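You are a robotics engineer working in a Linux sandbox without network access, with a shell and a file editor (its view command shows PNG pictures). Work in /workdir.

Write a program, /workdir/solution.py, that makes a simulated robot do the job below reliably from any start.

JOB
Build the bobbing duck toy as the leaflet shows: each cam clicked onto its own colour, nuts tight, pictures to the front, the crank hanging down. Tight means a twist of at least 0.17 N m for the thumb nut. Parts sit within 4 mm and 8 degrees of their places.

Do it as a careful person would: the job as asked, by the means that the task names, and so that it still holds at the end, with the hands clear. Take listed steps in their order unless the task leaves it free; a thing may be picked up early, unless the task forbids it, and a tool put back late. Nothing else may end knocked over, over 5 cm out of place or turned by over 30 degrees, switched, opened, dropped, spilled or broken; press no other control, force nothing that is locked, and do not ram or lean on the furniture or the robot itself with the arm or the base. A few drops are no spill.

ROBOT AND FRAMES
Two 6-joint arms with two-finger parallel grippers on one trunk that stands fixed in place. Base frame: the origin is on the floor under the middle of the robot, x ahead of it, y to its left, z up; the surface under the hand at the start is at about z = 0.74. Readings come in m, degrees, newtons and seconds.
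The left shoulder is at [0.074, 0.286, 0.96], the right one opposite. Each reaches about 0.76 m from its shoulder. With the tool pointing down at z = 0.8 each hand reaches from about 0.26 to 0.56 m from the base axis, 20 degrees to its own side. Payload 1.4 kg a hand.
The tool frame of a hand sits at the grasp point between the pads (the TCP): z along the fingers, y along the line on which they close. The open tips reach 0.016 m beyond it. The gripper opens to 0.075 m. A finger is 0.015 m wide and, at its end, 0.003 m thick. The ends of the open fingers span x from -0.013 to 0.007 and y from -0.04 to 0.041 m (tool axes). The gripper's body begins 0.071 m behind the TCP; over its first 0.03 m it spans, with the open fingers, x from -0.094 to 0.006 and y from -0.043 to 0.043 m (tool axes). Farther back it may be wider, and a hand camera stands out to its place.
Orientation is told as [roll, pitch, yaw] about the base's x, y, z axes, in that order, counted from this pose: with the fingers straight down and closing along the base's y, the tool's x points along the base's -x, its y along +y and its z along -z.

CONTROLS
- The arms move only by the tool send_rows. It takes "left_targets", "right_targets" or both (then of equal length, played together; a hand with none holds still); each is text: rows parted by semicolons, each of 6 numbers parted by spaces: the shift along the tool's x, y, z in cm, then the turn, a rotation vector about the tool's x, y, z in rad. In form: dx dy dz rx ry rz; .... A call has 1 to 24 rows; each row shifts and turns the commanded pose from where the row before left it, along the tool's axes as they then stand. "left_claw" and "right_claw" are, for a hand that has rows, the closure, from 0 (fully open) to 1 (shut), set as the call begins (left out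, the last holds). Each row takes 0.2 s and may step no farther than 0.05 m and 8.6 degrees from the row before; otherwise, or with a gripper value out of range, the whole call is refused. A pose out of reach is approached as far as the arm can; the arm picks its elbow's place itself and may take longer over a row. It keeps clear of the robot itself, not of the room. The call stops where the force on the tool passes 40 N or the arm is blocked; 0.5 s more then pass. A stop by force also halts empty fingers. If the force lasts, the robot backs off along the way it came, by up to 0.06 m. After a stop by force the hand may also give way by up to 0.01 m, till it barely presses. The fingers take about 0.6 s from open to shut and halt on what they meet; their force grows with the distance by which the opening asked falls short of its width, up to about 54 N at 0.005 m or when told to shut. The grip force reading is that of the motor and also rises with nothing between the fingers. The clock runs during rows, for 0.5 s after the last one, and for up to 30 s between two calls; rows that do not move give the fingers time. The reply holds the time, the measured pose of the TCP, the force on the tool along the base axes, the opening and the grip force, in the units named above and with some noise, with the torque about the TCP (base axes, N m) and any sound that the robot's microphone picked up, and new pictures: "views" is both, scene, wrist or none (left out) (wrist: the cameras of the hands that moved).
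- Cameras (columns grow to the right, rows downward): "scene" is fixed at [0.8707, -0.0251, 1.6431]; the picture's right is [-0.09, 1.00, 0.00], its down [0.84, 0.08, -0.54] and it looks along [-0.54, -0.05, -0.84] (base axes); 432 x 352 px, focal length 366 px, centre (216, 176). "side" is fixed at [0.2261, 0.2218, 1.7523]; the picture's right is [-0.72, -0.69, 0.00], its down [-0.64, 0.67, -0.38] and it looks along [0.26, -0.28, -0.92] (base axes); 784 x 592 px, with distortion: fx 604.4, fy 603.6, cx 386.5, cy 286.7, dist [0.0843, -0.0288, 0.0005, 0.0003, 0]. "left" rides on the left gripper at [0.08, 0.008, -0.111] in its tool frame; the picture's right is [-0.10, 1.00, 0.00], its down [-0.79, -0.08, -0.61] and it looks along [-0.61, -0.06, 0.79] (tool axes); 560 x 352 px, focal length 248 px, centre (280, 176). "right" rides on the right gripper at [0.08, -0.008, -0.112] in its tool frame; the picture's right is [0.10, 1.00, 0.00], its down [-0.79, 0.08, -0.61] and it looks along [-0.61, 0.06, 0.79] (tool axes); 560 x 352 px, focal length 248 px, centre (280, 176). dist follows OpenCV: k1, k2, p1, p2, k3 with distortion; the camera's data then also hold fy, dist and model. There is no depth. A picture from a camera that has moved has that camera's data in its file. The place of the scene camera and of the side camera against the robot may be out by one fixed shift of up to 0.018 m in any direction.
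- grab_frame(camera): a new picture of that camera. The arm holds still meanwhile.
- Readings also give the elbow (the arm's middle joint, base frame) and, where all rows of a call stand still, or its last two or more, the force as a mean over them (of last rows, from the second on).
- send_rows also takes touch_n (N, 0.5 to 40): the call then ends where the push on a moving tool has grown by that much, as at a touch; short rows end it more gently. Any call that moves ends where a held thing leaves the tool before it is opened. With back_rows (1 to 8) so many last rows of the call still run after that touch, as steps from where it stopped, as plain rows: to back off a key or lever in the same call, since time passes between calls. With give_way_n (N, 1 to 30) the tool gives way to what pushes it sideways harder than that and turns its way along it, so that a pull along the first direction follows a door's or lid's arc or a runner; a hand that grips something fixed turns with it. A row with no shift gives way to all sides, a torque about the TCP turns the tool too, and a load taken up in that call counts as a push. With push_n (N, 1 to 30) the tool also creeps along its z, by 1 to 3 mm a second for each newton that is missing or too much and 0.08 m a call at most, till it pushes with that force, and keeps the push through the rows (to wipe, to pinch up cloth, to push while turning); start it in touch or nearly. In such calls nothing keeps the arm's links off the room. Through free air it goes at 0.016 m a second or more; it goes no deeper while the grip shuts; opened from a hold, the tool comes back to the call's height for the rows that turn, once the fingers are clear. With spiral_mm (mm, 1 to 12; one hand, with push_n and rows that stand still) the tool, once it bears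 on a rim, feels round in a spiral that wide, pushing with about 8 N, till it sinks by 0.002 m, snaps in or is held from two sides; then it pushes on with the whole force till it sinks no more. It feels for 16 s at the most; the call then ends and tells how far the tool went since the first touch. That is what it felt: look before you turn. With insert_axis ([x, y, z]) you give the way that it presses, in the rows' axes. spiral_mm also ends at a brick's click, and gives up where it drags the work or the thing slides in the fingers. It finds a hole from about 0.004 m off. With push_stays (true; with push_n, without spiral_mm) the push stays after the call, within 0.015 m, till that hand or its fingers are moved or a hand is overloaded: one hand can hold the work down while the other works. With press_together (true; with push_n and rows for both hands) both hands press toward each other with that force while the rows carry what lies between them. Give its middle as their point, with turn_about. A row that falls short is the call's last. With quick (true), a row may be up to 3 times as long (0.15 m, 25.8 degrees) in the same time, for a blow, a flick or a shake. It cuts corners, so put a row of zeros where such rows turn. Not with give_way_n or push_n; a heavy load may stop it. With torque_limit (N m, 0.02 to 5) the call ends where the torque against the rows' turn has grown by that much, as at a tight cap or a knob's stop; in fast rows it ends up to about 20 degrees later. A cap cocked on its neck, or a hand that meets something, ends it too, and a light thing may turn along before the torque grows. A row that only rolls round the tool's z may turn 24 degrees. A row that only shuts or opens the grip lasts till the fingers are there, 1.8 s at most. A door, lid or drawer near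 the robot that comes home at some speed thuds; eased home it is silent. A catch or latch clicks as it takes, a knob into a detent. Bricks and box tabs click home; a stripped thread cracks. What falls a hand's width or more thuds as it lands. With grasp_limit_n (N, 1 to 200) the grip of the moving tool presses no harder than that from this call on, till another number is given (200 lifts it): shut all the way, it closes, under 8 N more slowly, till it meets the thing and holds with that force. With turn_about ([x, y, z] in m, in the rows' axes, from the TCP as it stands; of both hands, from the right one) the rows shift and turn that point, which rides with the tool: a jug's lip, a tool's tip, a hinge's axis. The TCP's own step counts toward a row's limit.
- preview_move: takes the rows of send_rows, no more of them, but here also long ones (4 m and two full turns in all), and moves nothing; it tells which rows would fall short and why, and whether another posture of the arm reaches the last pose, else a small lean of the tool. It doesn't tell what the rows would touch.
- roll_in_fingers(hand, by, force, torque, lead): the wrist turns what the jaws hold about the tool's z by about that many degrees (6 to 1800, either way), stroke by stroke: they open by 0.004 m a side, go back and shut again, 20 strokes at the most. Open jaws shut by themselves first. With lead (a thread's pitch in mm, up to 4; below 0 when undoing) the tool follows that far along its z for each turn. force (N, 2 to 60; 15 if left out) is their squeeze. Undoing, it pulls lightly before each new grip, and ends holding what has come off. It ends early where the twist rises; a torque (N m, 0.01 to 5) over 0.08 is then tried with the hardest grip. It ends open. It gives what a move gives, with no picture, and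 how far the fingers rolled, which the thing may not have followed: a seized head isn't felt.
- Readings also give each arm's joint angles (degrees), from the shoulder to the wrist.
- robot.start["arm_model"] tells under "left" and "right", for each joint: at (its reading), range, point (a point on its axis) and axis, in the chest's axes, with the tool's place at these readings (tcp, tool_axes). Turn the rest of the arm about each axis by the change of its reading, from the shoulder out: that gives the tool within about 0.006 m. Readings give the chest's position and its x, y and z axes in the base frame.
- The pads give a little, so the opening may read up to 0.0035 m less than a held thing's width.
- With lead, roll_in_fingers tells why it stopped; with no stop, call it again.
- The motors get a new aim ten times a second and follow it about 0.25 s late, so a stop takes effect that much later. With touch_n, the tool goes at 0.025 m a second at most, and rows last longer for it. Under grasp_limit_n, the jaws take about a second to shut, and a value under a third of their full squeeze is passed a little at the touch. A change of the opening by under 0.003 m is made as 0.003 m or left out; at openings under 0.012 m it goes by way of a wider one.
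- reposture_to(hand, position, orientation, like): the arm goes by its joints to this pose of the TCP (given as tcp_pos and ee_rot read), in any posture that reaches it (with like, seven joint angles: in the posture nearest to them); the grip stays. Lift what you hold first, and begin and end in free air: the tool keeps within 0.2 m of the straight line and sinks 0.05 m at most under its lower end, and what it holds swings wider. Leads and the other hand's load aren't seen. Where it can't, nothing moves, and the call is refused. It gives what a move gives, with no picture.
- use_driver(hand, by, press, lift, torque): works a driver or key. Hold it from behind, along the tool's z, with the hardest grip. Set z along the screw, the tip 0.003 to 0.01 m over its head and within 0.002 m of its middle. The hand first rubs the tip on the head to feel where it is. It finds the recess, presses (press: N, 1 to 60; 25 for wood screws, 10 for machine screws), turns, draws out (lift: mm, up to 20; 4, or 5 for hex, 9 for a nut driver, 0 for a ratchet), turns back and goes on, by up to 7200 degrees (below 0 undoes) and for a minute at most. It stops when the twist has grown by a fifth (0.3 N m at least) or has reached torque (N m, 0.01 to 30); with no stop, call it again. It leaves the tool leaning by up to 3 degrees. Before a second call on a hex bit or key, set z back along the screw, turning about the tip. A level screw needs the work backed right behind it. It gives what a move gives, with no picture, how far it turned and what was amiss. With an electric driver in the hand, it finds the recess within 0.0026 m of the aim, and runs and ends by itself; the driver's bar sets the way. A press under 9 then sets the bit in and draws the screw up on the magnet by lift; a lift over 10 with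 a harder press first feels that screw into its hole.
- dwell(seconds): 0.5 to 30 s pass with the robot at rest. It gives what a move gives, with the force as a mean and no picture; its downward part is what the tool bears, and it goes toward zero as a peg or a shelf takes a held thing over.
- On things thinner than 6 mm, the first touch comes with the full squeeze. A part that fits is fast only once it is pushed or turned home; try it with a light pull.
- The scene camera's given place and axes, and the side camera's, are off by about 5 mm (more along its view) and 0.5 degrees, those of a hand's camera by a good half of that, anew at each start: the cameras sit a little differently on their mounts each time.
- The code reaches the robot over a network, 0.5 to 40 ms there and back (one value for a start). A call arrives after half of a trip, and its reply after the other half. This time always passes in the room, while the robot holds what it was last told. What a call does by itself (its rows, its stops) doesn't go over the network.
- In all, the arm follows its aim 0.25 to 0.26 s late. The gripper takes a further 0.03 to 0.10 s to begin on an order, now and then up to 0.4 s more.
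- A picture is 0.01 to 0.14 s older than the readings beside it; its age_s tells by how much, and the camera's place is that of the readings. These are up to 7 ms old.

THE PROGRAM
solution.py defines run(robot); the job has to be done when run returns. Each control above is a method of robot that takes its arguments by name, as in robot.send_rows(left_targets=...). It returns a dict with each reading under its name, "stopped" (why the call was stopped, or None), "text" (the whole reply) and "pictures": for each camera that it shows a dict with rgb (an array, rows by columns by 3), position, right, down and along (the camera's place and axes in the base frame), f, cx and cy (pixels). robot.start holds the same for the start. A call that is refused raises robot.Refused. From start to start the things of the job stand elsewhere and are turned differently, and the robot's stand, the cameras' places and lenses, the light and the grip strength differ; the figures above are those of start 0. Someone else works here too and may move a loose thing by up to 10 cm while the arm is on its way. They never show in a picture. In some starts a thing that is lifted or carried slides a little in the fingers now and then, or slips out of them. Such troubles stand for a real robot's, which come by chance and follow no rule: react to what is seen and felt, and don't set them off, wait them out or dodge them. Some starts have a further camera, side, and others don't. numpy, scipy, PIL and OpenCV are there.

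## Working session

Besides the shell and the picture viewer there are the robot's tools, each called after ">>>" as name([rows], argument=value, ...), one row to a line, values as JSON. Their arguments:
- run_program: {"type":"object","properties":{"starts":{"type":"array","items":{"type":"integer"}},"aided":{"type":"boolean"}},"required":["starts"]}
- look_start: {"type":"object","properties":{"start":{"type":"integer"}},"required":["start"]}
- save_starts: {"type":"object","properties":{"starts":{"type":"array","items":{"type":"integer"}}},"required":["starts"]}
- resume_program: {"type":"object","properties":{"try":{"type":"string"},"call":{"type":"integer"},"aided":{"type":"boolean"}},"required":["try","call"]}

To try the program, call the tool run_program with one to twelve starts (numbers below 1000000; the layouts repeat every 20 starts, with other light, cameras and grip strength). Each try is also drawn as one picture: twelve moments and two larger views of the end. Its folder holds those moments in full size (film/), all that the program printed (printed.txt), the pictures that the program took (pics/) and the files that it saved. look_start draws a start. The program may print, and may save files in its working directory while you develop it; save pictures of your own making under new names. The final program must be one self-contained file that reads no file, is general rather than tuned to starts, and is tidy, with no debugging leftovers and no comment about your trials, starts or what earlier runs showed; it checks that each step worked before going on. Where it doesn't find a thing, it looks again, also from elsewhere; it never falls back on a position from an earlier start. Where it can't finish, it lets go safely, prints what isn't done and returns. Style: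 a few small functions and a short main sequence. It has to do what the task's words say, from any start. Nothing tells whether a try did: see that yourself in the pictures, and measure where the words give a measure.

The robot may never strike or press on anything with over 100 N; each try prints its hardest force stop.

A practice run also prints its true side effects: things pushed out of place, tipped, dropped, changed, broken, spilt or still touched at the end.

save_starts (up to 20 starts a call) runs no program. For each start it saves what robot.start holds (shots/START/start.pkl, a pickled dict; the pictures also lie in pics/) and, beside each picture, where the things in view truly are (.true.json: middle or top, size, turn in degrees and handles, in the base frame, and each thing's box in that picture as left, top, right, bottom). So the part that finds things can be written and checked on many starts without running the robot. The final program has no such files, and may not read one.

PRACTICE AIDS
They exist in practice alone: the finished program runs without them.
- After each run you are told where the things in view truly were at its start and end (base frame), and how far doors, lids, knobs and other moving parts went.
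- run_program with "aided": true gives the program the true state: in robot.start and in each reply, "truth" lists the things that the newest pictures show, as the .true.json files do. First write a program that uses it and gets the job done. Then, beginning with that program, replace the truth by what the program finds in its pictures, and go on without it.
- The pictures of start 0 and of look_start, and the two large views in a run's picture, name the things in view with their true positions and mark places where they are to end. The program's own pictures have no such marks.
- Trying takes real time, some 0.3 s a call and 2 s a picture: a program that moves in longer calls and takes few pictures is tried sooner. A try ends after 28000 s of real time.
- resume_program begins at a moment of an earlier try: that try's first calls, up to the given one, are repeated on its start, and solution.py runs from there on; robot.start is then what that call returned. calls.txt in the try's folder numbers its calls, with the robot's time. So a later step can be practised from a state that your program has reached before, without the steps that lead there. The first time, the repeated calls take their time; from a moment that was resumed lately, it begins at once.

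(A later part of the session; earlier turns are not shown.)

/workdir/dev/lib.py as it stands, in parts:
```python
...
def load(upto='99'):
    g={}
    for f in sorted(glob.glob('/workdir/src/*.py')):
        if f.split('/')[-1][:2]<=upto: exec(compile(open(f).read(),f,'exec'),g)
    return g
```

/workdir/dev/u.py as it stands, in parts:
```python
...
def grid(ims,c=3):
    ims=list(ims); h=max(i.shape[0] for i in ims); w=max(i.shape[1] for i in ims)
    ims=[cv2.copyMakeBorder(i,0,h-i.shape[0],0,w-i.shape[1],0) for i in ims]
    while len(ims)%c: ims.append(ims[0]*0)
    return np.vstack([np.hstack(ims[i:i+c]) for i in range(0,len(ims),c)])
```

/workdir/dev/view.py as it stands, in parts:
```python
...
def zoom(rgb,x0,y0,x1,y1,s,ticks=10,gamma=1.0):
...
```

```bash
cd /workdir; cat src/00_head.py src/10_geometry.py src/30_vision.py src/31_edges.py src/40_kinematics.py
```

```text
"""Builds the bobbing duck toy.

Lengths are in millimetres and poses are 4 x 4 matrices. The kit frame has its
origin on the mat under the middle of the toy, x away from the robot, y to the
left and z up.
"""
import itertools

import cv2
import numpy as np
from scipy.spatial.transform import Rotation
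# ------------------------------------------------------------------ geometry

X, Y, Z = np.eye(3)


def pose(position=(0, 0, 0), rotation=np.eye(3)):
    matrix = np.eye(4)
    matrix[:3, :3], matrix[:3, 3] = rotation, position
    return matrix


def turn(axis, degrees):
    return Rotation.from_rotvec(np.multiply(axis, np.radians(degrees))).as_matrix()


def rotvec(rotation):
    return Rotation.from_matrix(rotation[:3, :3]).as_rotvec()


def inverse(matrix):
    return pose(-matrix[:3, :3].T @ matrix[:3, 3], matrix[:3, :3].T)


def apply(matrix, points):
    return np.asarray(points, float) @ matrix[:3, :3].T + matrix[:3, 3]


def nudged(matrix, step):
    """The pose after a shift and a turn (six numbers) along its own axes."""
    return matrix @ pose(step[:3], Rotation.from_rotvec(step[3:]).as_matrix())


def difference(start, end):
    """The six numbers that nudge one pose into another."""
    relative = inverse(start) @ end
    return np.r_[relative[:3, 3], rotvec(relative)]


def shifted(matrix, shift):
    return pose(shift) @ matrix


def rectangle(u, v, width, height):
    return [(u + a * width / 2, v + b * height / 2) for a, b in ((-1, -1), (1, -1), (1, 1), (-1, 1))]


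def circle(u, v, radius, sides=20):
    angles = np.arange(sides) * 2 * np.pi / sides
    return np.c_[u + radius * np.cos(angles), v + radius * np.sin(angles)]


def mirrored(half):
    """An outline from its half with positive first coordinates."""
    return list(half) + [(-u, v) for u, v in half[::-1] if u != 0]


def wound(outline, sense):
    outline = np.array(outline, float)
    u, v = outline.T
    return outline if sense * (u @ np.roll(v, -1) - v @ np.roll(u, -1)) > 0 else outline[::-1]


class Shape:
    """A body made of prisms: corners, flat faces and the edges between them."""

    def __init__(self):
        self.corners = np.zeros((0, 3))
        self.edges = np.zeros((0, 4), int)
        self.normals = np.zeros((0, 3))
        self.loops, self.paints = [], []

    def add_face(self, loops, normal, paint):
        self.loops.append(loops)
        self.normals = np.vstack([self.normals, normal])
        self.paints.append(paint)
        return len(self.loops) - 1

    def prism(self, axes, outline, low, high, paint, holes=(), ends=None):
        """Adds an outline drawn in two axes and drawn out along the third."""
        frame = np.eye(3)[["xyz".index(name) for name in axes]]
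        ends = ends or (paint, paint)
        caps = [self.add_face([], sign * frame[2], end) for sign, end in zip((-1, 1), ends)]
        for ring in [wound(outline, 1)] + [wound(hole, -1) for hole in holes]:
            wall_paint = "hole" if self.loops[caps[0]] else paint
            count = len(ring)
            lower = len(self.corners) + np.arange(count)
            upper = lower + count
            layers = [np.c_[ring, np.full(count, level)] @ frame for level in (low, high)]
            self.corners = np.vstack([self.corners] + layers)
            self.loops[caps[0]].append(lower)
            self.loops[caps[1]].append(upper)
            first = len(self.loops)
            for i in range(count):
                j = (i + 1) % count
                du, dv = (ring[j] - ring[i]) / np.linalg.norm(ring[j] - ring[i])
                loop = np.array([lower[i], lower[j], upper[j], upper[i]])
                wall = self.add_face([loop], np.array([dv, -du, 0]) @ frame, wall_paint)
                self.edges = np.vstack([self.edges, (lower[i], lower[j], wall, caps[0]),
                                        (upper[i], upper[j], wall, caps[1]),
                                        (lower[j], upper[j], wall, first + j)])
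        return self

    def box(self, x, y, length_x, length_y, low, high, paint, holes=(), ends=None):
        return self.prism("xyz", rectangle(x, y, length_x, length_y), low, high, paint, holes, ends)
# -------------------------------------------------------------------- vision

WIDTH, HEIGHT = 560, 352
NEAR = 12.0
PAINTS = {"mat": (95, 140, 135), "wood": (235, 205, 155), "table": (230, 190, 130),
          "grass": (160, 215, 105), "pond": (150, 205, 240), "hole": (80, 60, 40),
          "steel": (170, 165, 150), "red": (215, 60, 55), "green": (60, 165, 80),
          "blue": (60, 110, 205), "yellow": (245, 185, 45), "brass": (205, 160, 50),
          "teal": (55, 160, 175), "navy": (45, 90, 190), "leaf": (50, 130, 60),
          "card": (200, 200, 190), "finger": (55, 55, 58)}


class Photo:
    """A picture of a hand camera, with the camera's pose in the kit frame."""

    def __init__(self, picture, camera):
        self.rgb = picture["rgb"].astype(np.float32)
        self.focal = picture["f"]
        self.centre = np.array([picture["cx"], picture["cy"]]) - 0.5
        self.camera = camera

    def pixels(self, local):
        return local[..., :2] / local[..., 2:] * self.focal + self.centre

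    def project(self, points):
        return self.pixels(apply(inverse(self.camera), points))

    def rays(self, pixels):
        flat = (np.asarray(pixels, float) - self.centre) / self.focal
        return np.concatenate([flat, np.ones_like(flat[..., :1])], axis=-1)

    def on_level(self, pixels, height):
        """Where the rays through the pixels meet a level plane."""
        rays = self.rays(pixels) @ self.camera[:3, :3].T
        return self.camera[:3, 3] + rays * (height - self.camera[2, 3]) / rays[..., 2:]

    def colours(self, pixels):
        return cv2.remap(self.rgb, pixels.astype(np.float32), None, cv2.INTER_LINEAR,
                         borderMode=cv2.BORDER_REPLICATE)


def clipped(loop):
    """The part of a loop that lies in front of the camera."""
    if loop[:, 2].min() >= NEAR:
        return loop
    kept = []
    for a, b in zip(loop, np.roll(loop, -1, axis=0)):
        if a[2] >= NEAR:
            kept.append(a)
        if (a[2] >= NEAR) != (b[2] >= NEAR):
            kept.append(a + (b - a) * (NEAR - a[2]) / (b[2] - a[2]))
    return np.array(kept).reshape(-1, 3)


class Drawing:
    """What a photo should show: the face and the body at every pixel."""

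    def __init__(self, photo, bodies):
        self.photo, self.bodies = photo, bodies
        self.nearness = np.zeros((HEIGHT, WIDTH), np.float32)
        self.face = np.zeros((HEIGHT, WIDTH), np.int32)
        planes, colours, names, paints = [np.zeros(3)], [PAINTS["table"]], [""], ["table"]
        for name, (shape, place) in bodies.items():
            local = inverse(photo.camera) @ place
            corners, normals = apply(local, shape.corners), shape.normals @ local[:3, :3].T
            offsets = (normals * corners[[loops[0][0] for loops in shape.loops]]).sum(1)
            light = 0.68 + 0.32 * shape.normals @ place[2, :3]
            for i in np.flatnonzero(offsets < -1e-3):
                plane = normals[i] / offsets[i]
                if self.fill([clipped(corners[loop]) for loop in shape.loops[i]], plane, len(planes)):
                    planes.append(plane)
                    colours.append(np.multiply(PAINTS[shape.paints[i]], light[i]))
                    names.append(name)
                    paints.append(shape.paints[i])
        self.planes, self.colours = np.array(planes), np.array(colours, float)
        self.names, self.paints = np.array(names), np.array(paints)

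    def fill(self, loops, plane, number):
        loops = [self.photo.pixels(loop) for loop in loops if len(loop) > 2]
        if not loops:
            return False
        left, top = np.maximum(np.floor(loops[0].min(0)), 0).astype(int)
        right, bottom = np.minimum(np.ceil(loops[0].max(0)) + 1, (WIDTH, HEIGHT)).astype(int)
        if right <= left or bottom <= top:
            return False
        inside = np.zeros((bottom - top, right - left), np.uint8)
        cv2.fillPoly(inside, [np.round((loop - (left, top)) * 16).astype(np.int32) for loop in loops], 1, shift=4)
        u = (np.arange(left, right) - self.photo.centre[0]) / self.photo.focal
        v = (np.arange(top, bottom) - self.photo.centre[1]) / self.photo.focal
        nearness = np.minimum(plane[0] * u + (plane[1] * v + plane[2])[:, None], 1 / NEAR)
        window = np.s_[top:bottom, left:right]
        nearer = (inside > 0) & (nearness > self.nearness[window])
        self.nearness[window][nearer] = nearness[nearer]
        self.face[window][nearer] = number
        return True

    def face_at(self, pixels):
        u, v = np.moveaxis(np.round(pixels).astype(int), -1, 0)
        return self.face[v.clip(0, HEIGHT - 1), u.clip(0, WIDTH - 1)]

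    def mask(self, *names):
        return np.isin(self.names, names)[self.face]
class Edges:
    """Points on the visible edges of some bodies, and how well the photo fits beside each."""

    STEP = 0.5

    def __init__(self, drawing, names, reach, spacing=4.0, grid=False):
        self.photo = drawing.photo
        found = [outline_points(drawing, name, spacing) for name in names]
        found += [grid_points(drawing, 2 * spacing)] if grid else []
        self.points, self.across, self.contrast = (np.concatenate(column) for column in zip(*found))
        self.pixels = self.photo.project(self.points)
        self.offsets = np.arange(-reach, reach + self.STEP / 2, self.STEP)
        self.response = self.responses() if len(self.points) else np.zeros((0, len(self.offsets)))

    def responses(self):
        """The strength of the expected step, or of a grid line, at each offset across an edge."""
        offsets = np.arange(-3, len(self.offsets) + 3) * self.STEP + self.offsets[0]
        spots = self.pixels[:, None] + offsets[:, None] * self.across[:, None]
        along = (self.across @ [[0, 1], [-1, 0]])[:, None]
        profile = np.mean([self.photo.colours(spots + k * along) for k in (-2, -1, 0, 1, 2)], axis=0)
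        size = np.linalg.norm(self.contrast, axis=1)
        slope = (profile[:, 5:-1] + profile[:, 4:-2] - profile[:, 2:-4] - profile[:, 1:-5]) / 3
        signed = np.einsum("nlc,nc->nl", slope, self.contrast / np.maximum(size, 1e-9)[:, None])
        step = np.where(size[:, None] > 45, signed, 0.5 * np.linalg.norm(slope, axis=2))
        grey = profile.mean(2)
        ridge = 2 * np.minimum(grey[:, 3:-3] - grey[:, :-6], grey[:, 3:-3] - grey[:, 6:])
        ridge = np.minimum(ridge, grey[:, 3:-3] * 2 - grey[:, :-6] - grey[:, 6:] - 0.0 * ridge)
        line = 1.5 * (2 * grey[:, 3:-3] - grey[:, :-6] - grey[:, 6:]) * (np.abs(grey[:, :-6] - grey[:, 6:]) < 10)
        return np.maximum(np.where(size[:, None] > 0, step, line), 0)

    def peaks(self, count=3):
        """The best few offsets for each point, and how much each is to be believed."""
        before, middle, after = self.response[:, :-2], self.response[:, 1:-1], self.response[:, 2:]
        height = np.where((middle > before) & (middle >= after), middle, 0)
        best = np.argsort(-height, axis=1)[:, :count]
        before, middle, after, height = (np.take_along_axis(a, best, 1) for a in (before, middle, after, height))
        fraction = 0.5 * (before - after) / np.minimum(before - 2 * middle + after, -1e-6)
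        belief = height ** 2 / (height ** 2 + 10 ** 2) * (height / np.maximum(height[:, :1], 1e-6)) ** 0.5
        return self.offsets[best + 1] + self.STEP * fraction.clip(-1, 1), belief

    def slopes(self, pivot):
        """How far each point moves across its edge for a nudge of the pivot."""
        local = apply(inverse(self.photo.camera), self.points)
        pull = np.c_[self.across, -(self.across * local[:, :2]).sum(1) / local[:, 2]]
        pull = (pull * self.photo.focal / local[:, 2:]) @ self.photo.camera[:3, :3].T @ pivot[:3, :3]
        return np.c_[pull, np.cross(apply(inverse(pivot), self.points), pull)]


def spaced_points(photo, starts, ends, spacing):
    """Points along segments, evenly spaced in the photo, with the direction across them."""
    to_camera = inverse(photo.camera)
    a, b = apply(to_camera, starts), apply(to_camera, ends)
    low, high = np.zeros(len(a)), np.ones(len(a))
    side, rise = (np.array([WIDTH, HEIGHT]) / 2 - 4) / photo.focal
    for plane, least in (((1, 0, side), 0), ((-1, 0, side), 0), ((0, 1, rise), 0), ((0, -1, rise), 0), (Z, 2 * NEAR)):
        first, second = a @ plane - least, b @ plane - least
        crossing = first / np.where(first == second, 1e-9, first - second)
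        low = np.where(first < 0, np.maximum(low, np.where(second < 0, 1, crossing)), low)
        high = np.where(second < 0, np.minimum(high, crossing), high)
    seen = low < high
    a, b = (a + (b - a) * low[:, None])[seen], (a + (b - a) * high[:, None])[seen]
    span = photo.pixels(b) - photo.pixels(a)
    length = np.linalg.norm(span, axis=1)
    counts = np.where(length > 1.5, np.maximum(np.floor(length / spacing - 0.3), 1), 0).astype(int)
    index = np.repeat(np.arange(len(a)), counts)
    part = ((np.arange(len(index)) - np.repeat(np.cumsum(counts) - counts, counts) + 1) / (counts[index] + 1))[:, None]
    near, far = (1 - part) / a[index, 2:], part / b[index, 2:]
    return (a[index] * near + b[index] * far) / (near + far), (span[index] / length[index, None]) @ [[0, 1], [-1, 0]]


def outline_points(drawing, name, spacing):
    """The visible creases and silhouettes of a body, with the step in colour across them."""
    photo = drawing.photo
    shape, place = drawing.bodies[name]
    corners, normals = apply(place, shape.corners), shape.normals @ place[:3, :3].T
    start, end, one, other = shape.edges.T
    sight = corners[start] - photo.camera[:3, 3]
    front, back = (sight * normals[one]).sum(1) < 0, (sight * normals[other]).sum(1) < 0
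    crease = (normals[one] * normals[other]).sum(1) < 0.8
    drawn = (front != back) | (front & crease)
    local, across = spaced_points(photo, corners[start[drawn]], corners[end[drawn]], spacing)
    pixels = photo.pixels(local)
    sides = [drawing.face_at(pixels + sign * 1.6 * across) for sign in (-1, 1)]
    gaps = np.array([((drawing.planes[side] * local).sum(1) - 1) * local[:, 2] for side in sides])
    own = np.array([drawing.names[side] == name for side in sides])
    contrast = drawing.colours[sides[1]] - drawing.colours[sides[0]]
    keep = (gaps < np.where(own, 3.0, 0.6)).all(0) & (own & (np.abs(gaps) < 3)).any(0)
    keep &= np.linalg.norm(contrast, axis=1) > 8
    for sign in (-1, 1):
        keep &= (drawing.paints[drawing.face_at(pixels + sign * 4 * across)] != "finger") | name.startswith("finger")
    return apply(photo.camera, local[keep]), across[keep], contrast[keep]


def grid_points(drawing, spacing):
    """The points of the mat's grid lines that lie open and near enough to be seen."""
    photo = drawing.photo
    local, across = spaced_points(photo, *GRID_LINES, spacing)
    pixels = photo.pixels(local)
    points = apply(photo.camera, local)
    keep = np.linalg.norm(photo.on_level(pixels + across, 0) - points, axis=1) < 2.2
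    for k in (-5, 0, 5):
        keep &= drawing.paints[drawing.face_at(pixels + k * across)] == "mat"
    return points[keep], across[keep], np.zeros((keep.sum(), 3))


def rough_step(sets, pivot, spread, tries=1500):
    """The nudge that brings most edges onto a likely place, searched over the whole spread."""
    slopes = np.concatenate([edges.slopes(pivot) for edges in sets]) * spread
    response = np.concatenate([edges.response for edges in sets])
    thinned = np.s_[::max(1, len(slopes) // 400)]
    slopes, merit = slopes[thinned], (response / (response + 20)).astype(np.float32)[thinned]
    rows, middle = np.arange(len(slopes)), merit.shape[1] // 2
    random = np.random.default_rng(0)
    guesses = random.normal(size=(2 * tries, 6))
    scale = np.linalg.inv(np.linalg.cholesky(slopes.T @ slopes / len(slopes) + np.eye(6) * 4.0))
    for blur in (4.0, 3.0, 2.0, 1.2, 0.8):
        width = 2 * round(blur) + 1
        soft = cv2.blur(cv2.dilate(merit, np.ones((1, width))), (width, 1))
        soft = np.pad(soft - soft.mean(1, keepdims=True), ((0, 0), (1, 1)))
        columns = np.round(guesses @ slopes.T / Edges.STEP).astype(int) + middle + 1
        score = soft[rows, columns.clip(0, soft.shape[1] - 1)].mean(1) - 0.002 * (guesses ** 2).sum(1)
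        best = guesses[np.argsort(-score)[:tries // 15]]
        guesses = np.r_[best, np.repeat(best, 14, axis=0) + 0.5 * blur * random.normal(size=(14 * len(best), 6)) @ scale]
    return best[0] * spread


def fine_step(sets, pivot, spread, expected, widths):
    """The nudge that fits the edges best, its covariance and the share of edges that were found."""
    slopes = np.concatenate([edges.slopes(pivot) for edges in sets])
    offsets, belief = (np.concatenate(column) for column in zip(*(edges.peaks() for edges in sets)))
    prior = np.diag(1 / np.square(spread))
    step = np.zeros(6)
    for width in np.repeat(widths, 3):
        misses = offsets - (slopes @ step)[:, None]
        share = belief * np.exp(-0.5 * (misses / width) ** 2)
        share *= belief / (share.sum(1, keepdims=True) + 0.15)
        information = (slopes.T * share.sum(1)) @ slopes / (2 * width) ** 2 + prior
        step = np.linalg.solve(information, slopes.T @ (share * offsets).sum(1) / (2 * width) ** 2 + prior @ expected)
    found = ((np.abs(misses) < 1.0) & (belief > 0.25)).any(1)
    return step, np.linalg.inv(information), found
# ---------------------------------------------------------------- kinematics

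POINTING_DOWN = np.diag([-1.0, 1.0, -1.0])
UPPER_ARM, FOREARM, FOREARM_BEND = 264.0, np.hypot(245, 60), np.arctan2(60, 245)
WRIST_LINK, WRIST_IN_TOOL = 74.1, np.array([-44.0, 0.0, -166.2])
LOWER_LIMITS = np.radians([-140, -85, 25, -85, -85, -115])
UPPER_LIMITS = np.radians([140, 115, 172, 85, 85, 115])
SIDE = {"left": 1, "right": -1}


def arm_root(hand):
    return np.array([60.0, 300.0 * SIDE[hand], 960.0])


def forward(hand, joints):
    """The tool's pose in the base frame, and its six-by-six Jacobian."""
    links = ((0, 0, 0), (20, 0, 0), (0, 0, UPPER_ARM), (245, 0, 60), (0, 0, -WRIST_LINK), (0, 0, 0))
    angles = joints - np.radians([0, 0, 90, 90, 0, 0])
    frame, points, axes = pose(arm_root(hand)), [], []
    for link, axis, angle in zip(links, (Z, Y, Y, Y, X, Z), angles):
        frame = frame @ pose(link, turn(axis, np.degrees(angle)))
        points.append(frame[:3, 3])
        axes.append(frame[:3, :3] @ axis)
    tool = frame @ pose(rotation=POINTING_DOWN) @ pose(-WRIST_IN_TOOL)
    return tool, np.r_[np.cross(axes, tool[:3, 3] - points).T, np.transpose(axes)]


def joints_for(hand, tool):
    """The joint angles for a pose of the tool; a stretched elbow where it is out of reach."""
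    wrist = apply(tool, WRIST_IN_TOOL) - arm_root(hand)
    swing = np.arctan2(wrist[1], wrist[0])
    local = turn(Z, -np.degrees(swing)) @ tool[:3, :3]
    pitch, lean = np.arctan2(-local[0, 2], -local[2, 2]), np.arcsin(local[1, 2].clip(-1, 1))
    rest = (turn(Y, np.degrees(pitch)) @ turn(X, np.degrees(lean))).T @ local @ POINTING_DOWN
    out = np.hypot(*wrist[:2]) - 20 + WRIST_LINK * np.sin(pitch)
    up = wrist[2] + WRIST_LINK * np.cos(pitch)
    bend = np.arccos(np.clip((out ** 2 + up ** 2 - UPPER_ARM ** 2 - FOREARM ** 2) / (2 * UPPER_ARM * FOREARM), -1, 1))
    shoulder = np.arctan2(out, up) - np.arctan2(FOREARM * np.sin(bend), UPPER_ARM + FOREARM * np.cos(bend))
    elbow = bend + FOREARM_BEND
    return np.array([swing, shoulder, elbow, pitch + np.pi - shoulder - elbow, lean, np.arctan2(rest[1, 0], rest[0, 0])])


def leeway(hand, tool):
    """How many degrees the joint nearest to its limit has left at this pose."""
    joints = joints_for(hand, tool)
    return np.degrees(min((joints - LOWER_LIMITS).min(), (UPPER_LIMITS - joints).min()))


def read_joints(hand, reply):
    """The joint angles, from all the readings that tell of them."""
    side = SIDE[hand]
    told = np.radians(np.delete(reply[f"{hand}_joint angles"], 2) - np.array([0, 0, 0, 0, 90, 0]))
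    joints = told * [-side, 1, 1, 1, side, side]
    tool, jacobian = forward(hand, joints)
    rotation = Rotation.from_euler("xyz", reply[f"{hand}_ee_rot"], degrees=True).as_matrix() @ POINTING_DOWN
    miss = np.r_[np.multiply(reply[f"{hand}_tcp_pos"], 1000) - tool[:3, 3], rotvec(rotation @ tool[:3, :3].T)]
    weights = np.r_[np.full(3, 1 / 0.1), np.full(3, 1 / 0.001)]
    rows = np.r_[jacobian * weights[:, None], np.eye(6) / 0.001]
    return joints + np.linalg.lstsq(rows, np.r_[miss * weights, np.zeros(6)], rcond=None)[0]


def rows_text(poses):
    """The rows that lead the commanded pose from the first of the poses through the others."""
    steps = [difference(a, b) * [0.1, 0.1, 0.1, 1, 1, 1] for a, b in zip(poses, poses[1:])]
    return "; ".join(" ".join(f"{value:.7f}" for value in step) for step in steps)
```

```bash
cd /workdir; cat dev/lib.py dev/calib0.py dev/ba.py dev/calib1.py dev/u.py dev/view.py dev/basic.py tmp/mont.py
```

```text
import glob,sys,pickle,time
sys.path.insert(0,'/workdir/dev')
def load(upto='99'):
    g={}
    for f in sorted(glob.glob('/workdir/src/*.py')):
        if f.split('/')[-1][:2]<=upto: exec(compile(open(f).read(),f,'exec'),g)
    return g
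from lib import *
G=load('39'); globals().update(G)
from view import *
P=dict(mx0=-180,mx1=160,my0=-400,my1=360,gx=10,gy=10,gs=20,
 bx0=-62,bx1=45,bw=250,bh=18,grass=-35,sy=100,sx=0,sl=41,sw=9.6,stx=16,sty=80,str=3,sth=110,fx=-50,fw=4.6,fl=22,rl=13,ry=70,
 rkw=22,rkl=190,rky=250,rkh=15,rodl=170,rodw=26,rodh=15,rody=-290,rodx=125,r1=-80,r2=-10,r3=55,r4=125,
 cy0=95,cy1=-105,cx=120,cw=32,ct=9,ch=46,
 dhx=16,dhy=80,dhr=3.5,dsq=11,dsy=45,dsx=0,dbx=20,dbl=50,dbw=4.6,dfx=-20,dfl=37,dx=-135,dy=-20,by=6,bx=0,byaw=0,rkw4=26,rkl4=190,dw=58,dl=224,dh=16,
 ckh=85,ckn=11,ckd=35)
def build(P):
    globals().update({'_'+k:v for k,v in P.items()})
    B={}
    B['mat']=(Shape().box((_mx0+_mx1)/2,(_my0+_my1)/2,_mx1-_mx0,_my1-_my0,-3,0,'mat'),pose())
    s=Shape().box((_grass+_bx1)/2,0,_bx1-_grass,_bw,0,_bh,'wood',[rectangle(_sx,y,_sl,_sw) for y in(-_sy,_sy)])
    s.box((_grass+_bx0)/2,0,_grass-_bx0,_bw,0,_bh,'wood',[rectangle(_fx,y,_fw,l) for y,l in((0,_fl),(_ry,_rl),(-_ry,_rl))],ends=('wood','grass'))
    B['base']=(s,pose((_bx,_by,0),turn(Z,_byaw)))
    s=Shape()
    for y in(-_sty,_sty): s.prism('xyz',circle(_stx,y,_str),_bh,_sth,'steel')
    B['studs']=(s,pose((_bx,_by,0),turn(Z,_byaw)))
    s=Shape()
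    for x in(_r1,_r2,_r3): s.box(x,_rky,_rkw,_rkl,0,_rkh,'wood')
    s.box(_r4,_rky,_rkw4,_rkl4,0,_rkh,'wood')
    s.box(_rodx,_rody,_rodw,_rodl,0,_rodh,'wood')
    for y in(_cy0,_cy1): s.box(_cx,y,_cw,_ct,0,_ch,'wood')
    B['racks']=(s,pose())
    B['deck']=(Shape().box(0,0,_dw,_dl,0,_dh,'wood',[circle(_dhx,y,_dhr) for y in(-_dhy,_dhy)]+[rectangle(_dsx,y,_dsq,_dsq) for y in(-_dsy,0,_dsy)]+[rectangle(_dbx,0,_dbw,_dbl),rectangle(_dfx,0,_dbw,_dfl)],ends=('wood','pond')),pose((_dx,_dy,0)))
    ck=Shape().prism('yzx',mirrored([(29,_rkh),(29,_ckh),(_ckn/2+3,_ckh),(_ckn/2,_ckh-4),(_ckn/2,_ckh-_ckd)]),-4.5,4.5,'wood')
    for i,y in enumerate((200,300)): B['cheek%d'%i]=(ck,pose((125,y,0)))
    rod=Shape().box(0,0,10,10,_rodh,79,'wood')
    for i,y in enumerate((-230,-290,-350)): B['rod%d'%i]=(rod,pose((125,y,0)))
    B['teal']=(Shape().box(-10,270,4,150,_rkh,32,'teal'),pose()); B['navy']=(Shape().box(55,270,4,112,_rkh,43,'navy'),pose())
    for i,(y,w,h) in enumerate(((185,30,87),(250,46,48),(315,30,87))): B['card%d'%i]=(Shape().box(-80,y,4,w,_rkh,h,'leaf'),pose())
    B['shaft']=(Shape().prism('zxy',circle(40,120,8),-115,105,'wood'),pose())
    xs=np.arange(-9,8)*_gs+_gx; ys=np.arange(-20,18)*_gs+_gy
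    G['GRID_LINES']=(np.array([(x,_my0,0) for x in xs]+[(_mx0,y,0) for y in ys]),np.array([(x,_my1,0) for x in xs]+[(_mx1,y,0) for y in ys]))
    return B
FING={'right':[(207,136),(216,140),(212,255),(272,264),(272,292),(332,295),(332,160),(340,146),(456,268),(400,352),(130,352),(70,276)],
      'left':[(210,149),(224,160),(224,297),(283,294),(283,266),(350,260),(339,142),(349,138),(483,276),(425,352),(150,352),(100,272)]}
def blocker(ph,h):
    return Shape().prism('xyz',ph.rays(np.array(FING[h]))[:,:2]*20,20,20.1,'finger'),ph.camera
ORG=np.array([409,-40,749.])
def photo(c): return Photo(c,pose(c['position']*1000-ORG,camR(c)))
def overlay(ph,sets,s=2,found=None):
    im=cv2.resize(ph.rgb[...,::-1].astype(np.uint8),None,fx=s,fy=s,interpolation=cv2.INTER_CUBIC)
    for e in sets:
        if not len(e.points): continue
        o,b=e.peaks(); ok=((abs(o)<1)&(b>.25)).any(1)
        for p,k in zip(e.pixels,ok): cv2.circle(im,tuple(np.round(((p+.5)*s-.5)*8).astype(int)),8,(255,0,255) if k else (0,0,255),-1,cv2.LINE_AA,3)
    return im
NAMES=['mat','base','racks','deck','cheek0','cheek1','rod0','rod1','rod2','studs']
def locate(ph,h,B,rough=True,grid=False):
    spread=np.r_[5,5,5,np.radians([2.5,2.5,2.5])]
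    start=ph.camera.copy()
    for reach,w in ((30,None),(14,None),(6,(2,1.2)),(3,(1,.6))):
        if w is None and not rough: continue
        d=Drawing(ph,dict(B,finger=blocker(ph,h)))
        e=Edges(d,NAMES,reach,grid=grid and reach==3)
        pivot=ph.camera
        if w is None: step=rough_step([e],pivot,spread*reach/30)
        else: step,cov,found=fine_step([e],pivot,spread,-difference(pivot,start),w)
        ph.camera=pivot@inverse(nudged(np.eye(4),step))
    return e,found,difference(start,ph.camera)
if __name__=='__main__':
    rec=pickle.load(open('/workdir/runs/004_start0/rec.pkl','rb'))
    B=build(P); ims=[]
    for i in (0,17,22,24,36,37):
        h,l,c=rec[i]; ph=photo(c); t=time.time()
        e,found,d=locate(ph,h,B); print(i,found.mean().round(2),len(found),d[:3].round(1),np.degrees(d[3:]).round(1),time.time()-t)
        e=Edges(Drawing(ph,dict(B,finger=blocker(ph,h))),NAMES,3,grid=True)
        ims.append(overlay(ph,[e],1.6)[:430])
    cv2.imwrite('/workdir/tmp/m.png',grid(ims,2))
def locate_body(phs,B,names,pivot,spread,rough=True,reaches=((30,None),(14,None),(6,(2,1.2)),(3,(1,.6))),extra=None):
    start=pivot.copy()
    for reach,w in reaches:
        if w is None and not rough: continue
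        es=[Edges(Drawing(ph,dict(B,**(extra(ph) if extra else dict(finger=blocker(ph,ph.h))))),names,reach) for ph in phs]
        if w is None: step=rough_step(es,pivot,spread*reach/30)
        else: step,cov,found=fine_step(es,pivot,spread,difference(pivot,start),w)
        new=nudged(pivot,step)
        for n in names: B[n]=(B[n][0],new@inverse(pivot)@B[n][1])
        pivot=new
    return pivot,found,es
from lib import *
import numpy as np
def segs(B,G,names):
    A=[];Bb=[]
    for n in names:
        s,p=B[n]; c=G['apply'](p,s.corners); A.append(c[s.edges[:,0]]); Bb.append(c[s.edges[:,1]])
    if 'mat' in names:
        A.append(G['GRID_LINES'][0]); Bb.append(G['GRID_LINES'][1])
    return np.concatenate(A).astype(float),np.concatenate(Bb).astype(float)
def attach(pts,A,B):
    d=B-A; t=(((pts[:,None]-A)*d).sum(2)/np.maximum((d*d).sum(1),1e-9)).clip(0,1)
    dist=np.linalg.norm(A+t[...,None]*d-pts[:,None],axis=2); k=dist.argmin(1)
    return k,t[np.arange(len(k)),k][:,None]
def bundle(G,P,build,photos,extra,names,free,reach,width,grid=True,camspread=None,pspread=3.0,verbose=True):
    """photos: list of Photo; extra(ph) -> dict of blockers"""
    Edges,Drawing=G['Edges'],G['Drawing']
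    D=[]
    for k in free:
        Q=dict(P); Q[k]+=0.01; D.append(segs(build(Q),G,names))
    B=build(P); A0,B0=segs(B,G,names)
    dA=np.array([(a-A0)/0.01 for a,b in D]); dB=np.array([(b-B0)/0.01 for a,b in D])
    data=[]
    for ph in photos:
        e=Edges(Drawing(ph,dict(B,**extra(ph))),names,reach,grid=grid,spacing=3)
        if not len(e.points): data.append(None); continue
        k,t=attach(e.points,A0,B0)
        Jc=e.slopes(ph.camera); pull=e.slopes(np.eye(4))[:,:3]
        Jp=np.einsum('pnc,nc->np',dA[:,k]*(1-t)+dB[:,k]*t,pull)
        data.append((Jc,Jp,*e.peaks()))
    n=len(free); x=np.zeros(n); cs=[np.zeros(6) for _ in photos]
    cp=np.diag(1/np.square(np.r_[20,20,20,.1,.1,.1] if camspread is None else camspread))
    for w in np.repeat(width,4):
        H=np.eye(n)/pspread**2; g=np.zeros(n); keep=[]; stats=[]
        for dd,c in zip(data,cs):
            if dd is None: keep.append(None); stats.append((0,0)); continue
            Jc,Jp,o,b=dd
            m=o-(Jc@c+Jp@x)[:,None]; sh=b*np.exp(-.5*(m/w)**2); sh*=b/(sh.sum(1,keepdims=True)+.15)
            W=sh.sum(1)/(2*w)**2; r=(sh*o).sum(1)/(2*w)**2
            Hcc=np.linalg.inv((Jc.T*W)@Jc+cp); Hcp=(Jc.T*W)@Jp; gc=Jc.T@r
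            H+=(Jp.T*W)@Jp-Hcp.T@Hcc@Hcp; g+=Jp.T@r-Hcp.T@Hcc@gc; keep.append((Hcc,Hcp,gc))
            stats.append((((abs(m)<1)&(b>.25)).any(1).mean(),np.sqrt((sh*m*m).sum()/sh.sum())))
        x=np.linalg.solve(H,g); cs=[k[0]@(k[2]-k[1]@x) if k else np.zeros(6) for k in keep]
    for k,v in zip(free,x): P[k]+=v
    for ph,c in zip(photos,cs): ph.camera=ph.camera@G['inverse'](G['nudged'](np.eye(4),c))
    sd=np.sqrt(np.diag(np.linalg.inv(H)))
    return np.array(stats),dict(zip(free,sd))
from calib0 import *
from ba import *
rec=pickle.load(open('/workdir/runs/004_start0/rec.pkl','rb'))
use=[i for i in range(41) if i not in (10,12,29,30,9,13)]
phs=[]
B=build(P)
for i in use:
    ph=photo(rec[i][2]); ph.h=rec[i][0]; ph.i=i; ph.read=ph.camera.copy(); e,f,d=locate(ph,ph.h,B); phs.append(ph)
free=[k for k in P if k not in('gs','dx','dy','sx')]
for it,(reach,w) in enumerate([(10,(4,3,2)),(10,(3,2,1.2)),(6,(2,1.2)),(4,(1.2,.8)),(3,(.8,.5)),(3,(.8,.5))]):
    st,sd=bundle(G,P,build,phs,lambda ph:dict(finger=blocker(ph,ph.h)),NAMES,free,reach,w,grid=it>1)
    print(st.mean(0))
    if it in(1,2):
        B=build(P)
        for ph in phs: ph.camera=ph.read.copy(); locate(ph,ph.h,B)
print(' '.join(f'{k}={P[k]:.2f}({sd[k]:.2f})' for k in free))
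for ph,s in []:
    d=difference(ph.read,ph.camera); print(ph.i,s.round(2),d[:3].round(1),np.degrees(d[3:]).round(1),end=' | ' if ph.i%2==0 else '\n')
pickle.dump((P,{ph.i:ph.camera for ph in phs}),open('cal1.pkl','wb'))

B=build(P);ims=[]
for ph in phs:
    if ph.i in (17,19,36,38):
        e=Edges(Drawing(ph,dict(B,finger=blocker(ph,ph.h))),NAMES,3,grid=True); ims.append(overlay(ph,[e],1.6)[:400])
cv2.imwrite('/workdir/tmp/m.png',grid(ims,2))
import pickle,cv2,numpy as np
np.set_printoptions(precision=4,suppress=True,linewidth=170)
def camR(c): 
    R=np.c_[c['right'],c['down'],c['along']]; u,_,v=np.linalg.svd(R); return u@v
def rect(c,z,x0,x1,y0,y1,res,R=None,p=None):
    R=camR(c) if R is None else R; p=c['position'] if p is None else p
    xs=np.arange(x1,x0,-res); ys=np.arange(y1,y0,-res)
    X,Y=np.meshgrid(xs,ys,indexing='ij'); P=(np.stack([X,Y,X*0+z],-1)-p)@R
    a,b=P[...,0]/P[...,2],P[...,1]/P[...,2]
    if 'dist' in c:
        r2=a*a+b*b; k=1+c['dist'][0]*r2+c['dist'][1]*r2*r2; a=a*k;b=b*k
    return cv2.remap(c['rgb'][...,::-1],(a*c['f']+c['cx']-.5).astype('f4'),(b*c['f']+c['cy']-.5).astype('f4'),cv2.INTER_CUBIC)
def grid(ims,c=3):
    ims=list(ims); h=max(i.shape[0] for i in ims); w=max(i.shape[1] for i in ims)
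    ims=[cv2.copyMakeBorder(i,0,h-i.shape[0],0,w-i.shape[1],0) for i in ims]
    while len(ims)%c: ims.append(ims[0]*0)
    return np.vstack([np.hstack(ims[i:i+c]) for i in range(0,len(ims),c)])
import sys; sys.path.insert(0,'/workdir/dev')
from u import *
def zoom(rgb,x0,y0,x1,y1,s,ticks=10,gamma=1.0):
    im=np.ascontiguousarray(rgb[y0:y1,x0:x1,::-1]).astype(np.uint8)
    if gamma!=1: im=(255*(im/255.)**gamma).astype(np.uint8)
    im=cv2.resize(im,None,fx=s,fy=s,interpolation=cv2.INTER_CUBIC)
    if ticks:
        for x in range(-(-x0//ticks)*ticks,x1,ticks):
            u=int((x-x0+.5)*s); cv2.line(im,(u,0),(u,6),(255,0,255))
            if x%(2*ticks)==0: cv2.putText(im,str(x),(u-10,16),0,0.35,(255,0,255))
        for y in range(-(-y0//ticks)*ticks,y1,ticks):
            v=int((y-y0+.5)*s); cv2.line(im,(0,v),(6,v),(255,0,255))
            if y%(2*ticks)==0: cv2.putText(im,str(y),(8,v+4),0,0.35,(255,0,255))
    return im
import numpy as np, pickle, os, sys
sys.path.insert(0,'/workdir/dev')
from kin import *
np.set_printoptions(precision=4,suppress=True,linewidth=160)
class Arm:
    def __init__(s,robot,h):
        s.r=robot; s.h=h; s.last=robot.start
        s.sync()
    def sync(s):
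        s.p=np.array(s.last[s.h+'_tcp_pos']); s.R=rpy2R(s.last[s.h+'_ee_rot'])
    def go(s,p,R,step=0.03,ang=7,claw=None,quiet=False,**kw):
        p=np.array(p,float)
        rv=Rot.from_matrix(s.R.T@R).as_rotvec()
        n=int(max(1,np.ceil(np.linalg.norm(p-s.p)/step),np.ceil(np.degrees(np.linalg.norm(rv))/ang)))
        rows=[];Rc=s.R.copy();d=(p-s.p)/n
        for i in range(n):
            rows.append(' '.join('%.5f'%v for v in list(Rc.T@d*100)+list(rv/n)))
            Rc=Rc@Rot.from_rotvec(rv/n).as_matrix()
        if claw is not None: kw[s.h+'_claw']=claw
        while rows:
            s.last=s.r.send_rows(**{s.h+'_targets':';'.join(rows[:24])},**kw); rows=rows[24:]
        s.p=p;s.R=R
        l=s.last;h=s.h
        if not quiet: print(h,'t',l['time'],'cmd',p,R2rpy(R).round(1),'err mm',((l[h+'_tcp_pos']-p)*1000).round(1),l[h+'_ee_rot'],'F',l[h+'_ft_force'],l[h+'_gripper_width'],l['stopped'],l[h+'_joint angles'])
        return s.last
import sys,cv2,numpy as np
def mont(files,out,cols,scale=1.0,crop=None,label=True):
    ims=[]
    for f in files:
        im=cv2.imread(f)
        if im is None: continue
        if crop: im=im[crop[1]:crop[3],crop[0]:crop[2]]
        im=cv2.resize(im,None,fx=scale,fy=scale,interpolation=cv2.INTER_CUBIC if scale>1 else cv2.INTER_AREA)
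        if label: cv2.putText(im,f[-34:],(3,12),cv2.FONT_HERSHEY_SIMPLEX,0.4,(255,0,255),1)
        ims.append(im)
    h=max(i.shape[0] for i in ims); w=max(i.shape[1] for i in ims)
    rows=(len(ims)+cols-1)//cols
    M=np.zeros((rows*h,cols*w,3),np.uint8)
    for k,i in enumerate(ims):
        M[(k//cols)*h:(k//cols)*h+i.shape[0],(k%cols)*w:(k%cols)*w+i.shape[1]]=i
    cv2.imwrite(out,M)
if __name__=='__main__':
    import argparse
    p=argparse.ArgumentParser(); p.add_argument('out'); p.add_argument('cols',type=int); p.add_argument('scale',type=float); p.add_argument('files',nargs='+'); p.add_argument('--crop',type=int,nargs=4)
    a=p.parse_args(); mont(a.files,a.out,a.cols,a.scale,a.crop)
```

```bash
cd /workdir; ls start0 start0/pics pics shots/0 shots/0/pics runs/008_start1 runs/004_start0 | head -80; cat solution.py | head -60
```

```text
pics:

runs/004_start0:
calls.txt
film
film.png
pics
printed.txt
rec.pkl
solution.py

runs/008_start1:
calls.txt
film
film.png
log.txt
pics
printed.txt
rec.pkl
solution.py

shots/0:
pics
start.pkl

shots/0/pics:
000_left.json
000_left.png
000_left.true.json
000_right.json
000_right.png
000_right.true.json
000_scene.json
000_scene.png
000_scene.true.json
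000_side.json
000_side.png
000_side.true.json

start0:
pics

start0/pics:
000_left.json
000_left.png
000_right.json
000_right.png
000_scene.json
000_scene.png
000_side.json
000_side.png
import sys
sys.path.insert(0,'/workdir/dev')
from basic import *
def run(robot):
    out=sys.stdout; sys.stdout=open('log.txt','w')
    L=Arm(robot,'left');R=Arm(robot,'right')
    rec=[]
    def snap(A,tag,cam=None):
        g=robot.grab_frame(camera=cam or A.h)
        rec.append((tag,cam or A.h,{k:v for k,v in A.last.items() if k!='pictures'},g['pictures'][cam or A.h]))
    R.go([0.33,-0.2,0.95],rpy2R([0,0,0]))
    L.go([0.33,0.2,0.95],rpy2R([0,0,0]))
    L.go([0.36,0.06,1.03],rpy2R([0,-70,-90]))
    for p,rpy,c in [([0.34,-0.06,0.90],[0,0,0],1),([0.34,-0.04,0.90],[0,0,0],1),([0.34,-0.05,0.90],[0,0,-40],0),([0.36,-0.08,0.90],[0,0,-85],0),([0.36,-0.08,0.90],[0,0,-85],1),([0.36,-0.15,0.90],[0,0,0],0),([0.36,-0.13,0.90],[0,0,90],0),([0.36,-0.13,0.90],[0,0,90],1)]:
        R.go(p,rpy2R(rpy),claw=c); R.go(R.p,R.R); snap(R,'other','left'); snap(R,'side','side')
    pickle.dump(rec,open('rec.pkl','wb'))
    sys.stdout=out
```

View /workdir/start0/pics/000_side.png

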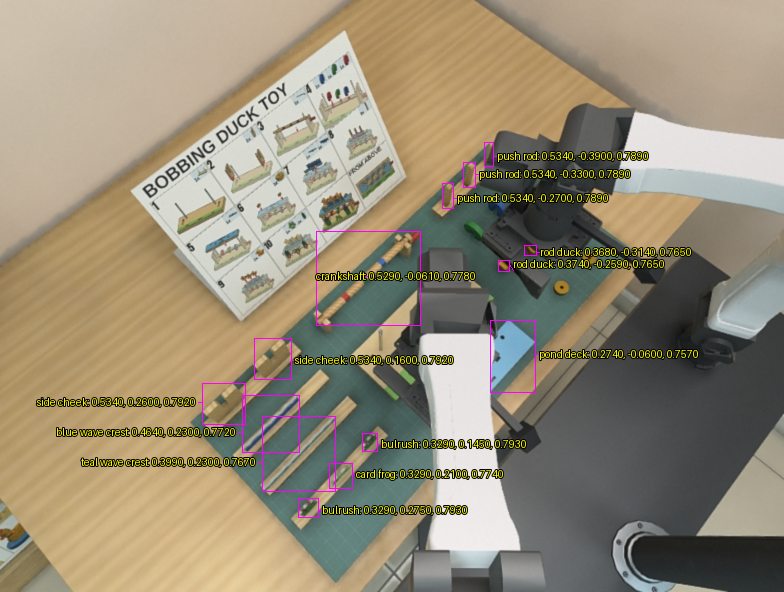

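```bash
cd /workdir; cat > tmp/a.py <<'E'
import sys; sys.path.insert(0,'/workdir/dev')
from view import *
rec=pickle.load(open('/workdir/runs/004_start0/rec.pkl','rb'))
ims=[]
for i,(h,l,c) in enumerate(rec):
    im=cv2.resize(c['rgb'][...,::-1],None,fx=.5,fy=.5,interpolation=cv2.INTER_AREA)
    cv2.putText(im,f'{i}{h[0]}',(3,15),0,.5,(255,0,255),2); ims.append(im)
cv2.imwrite('tmp/m.png',grid(ims,6))
E
python3 tmp/a.py
```

```text
(no output)
```

View /workdir/tmp/m.png

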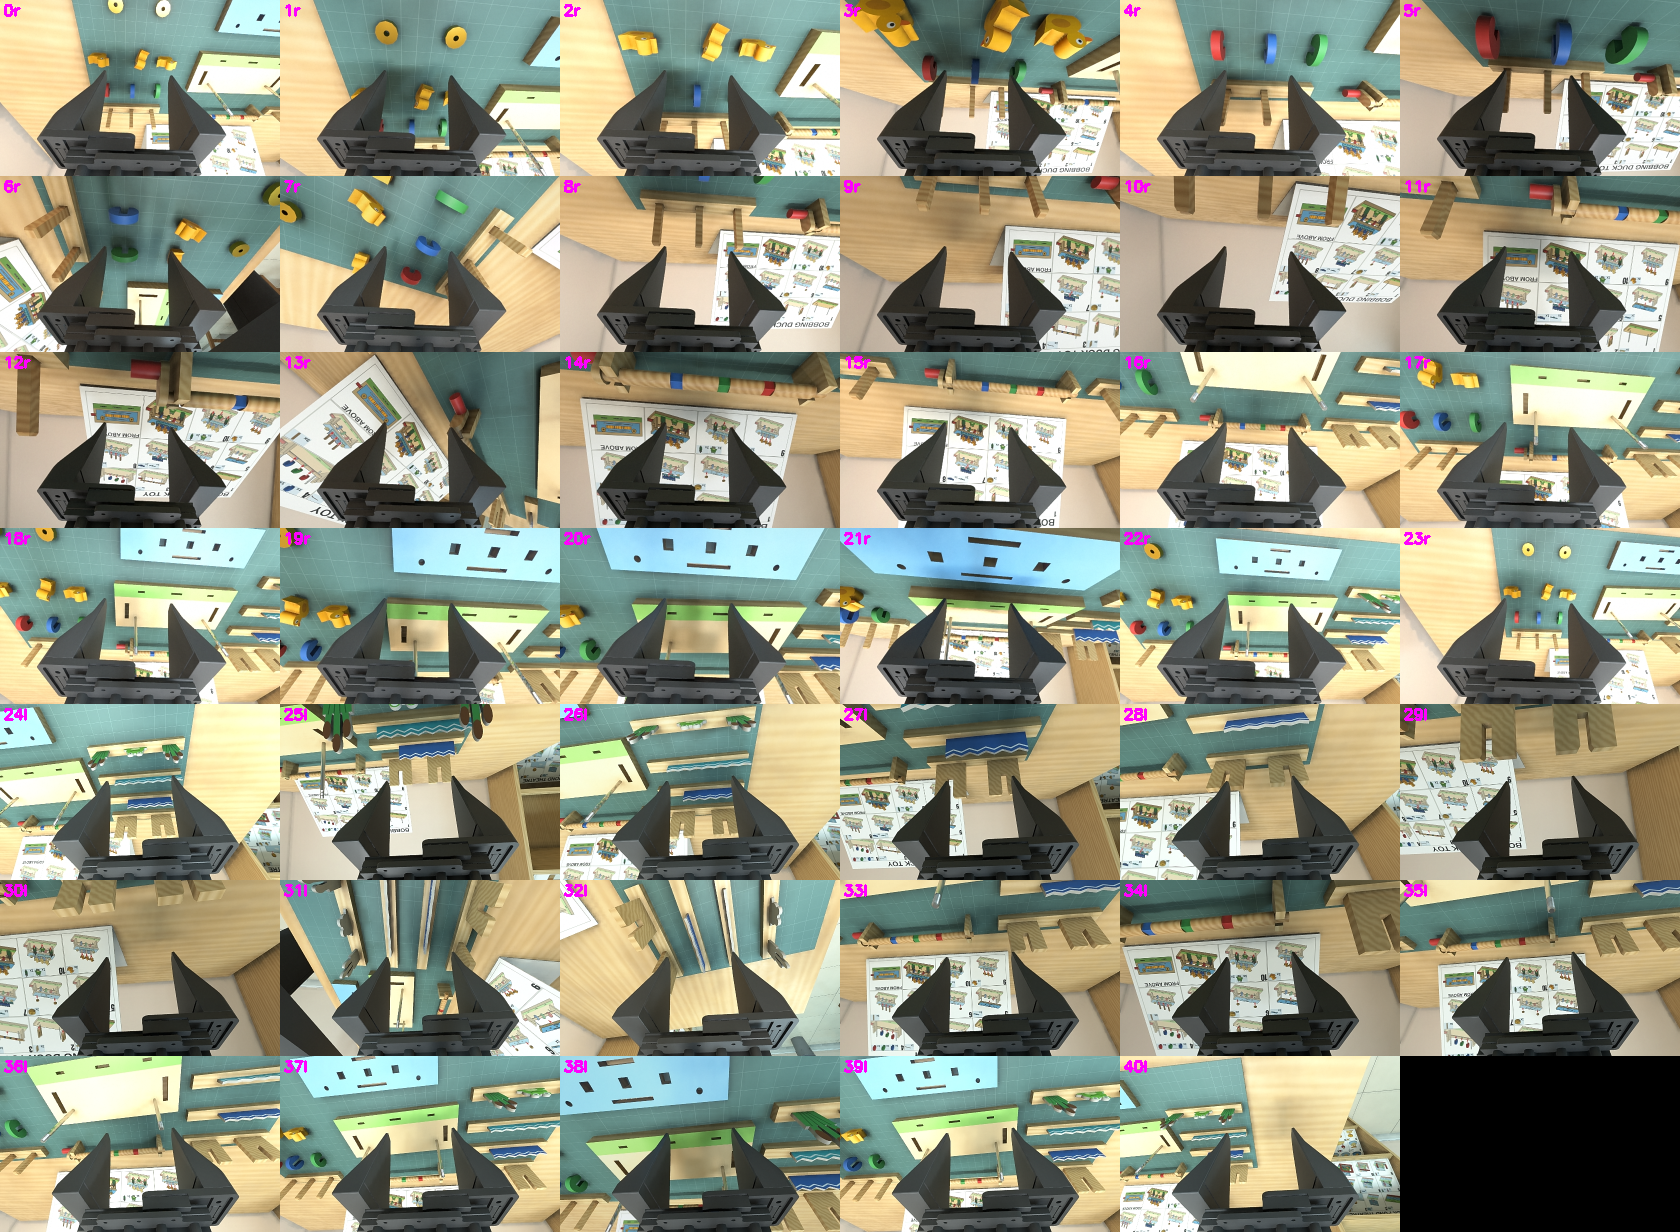

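```bash
cd /workdir; cat > tmp/a.py <<'E'
import sys; sys.path.insert(0,'/workdir/dev')
from view import *
rec=pickle.load(open('/workdir/runs/004_start0/rec.pkl','rb'))
ims=[zoom(rec[5][2]['rgb'],130,0,530,150,4)]
ims.append(zoom(rec[3][2]['rgb'],0,0,560,120,2.85))
ims.append(zoom(rec[6][2]['rgb'],190,30,560,180,4))
cv2.imwrite('tmp/m.png',grid(ims,1))
E
python3 tmp/a.py
```

```text
(no output)
```

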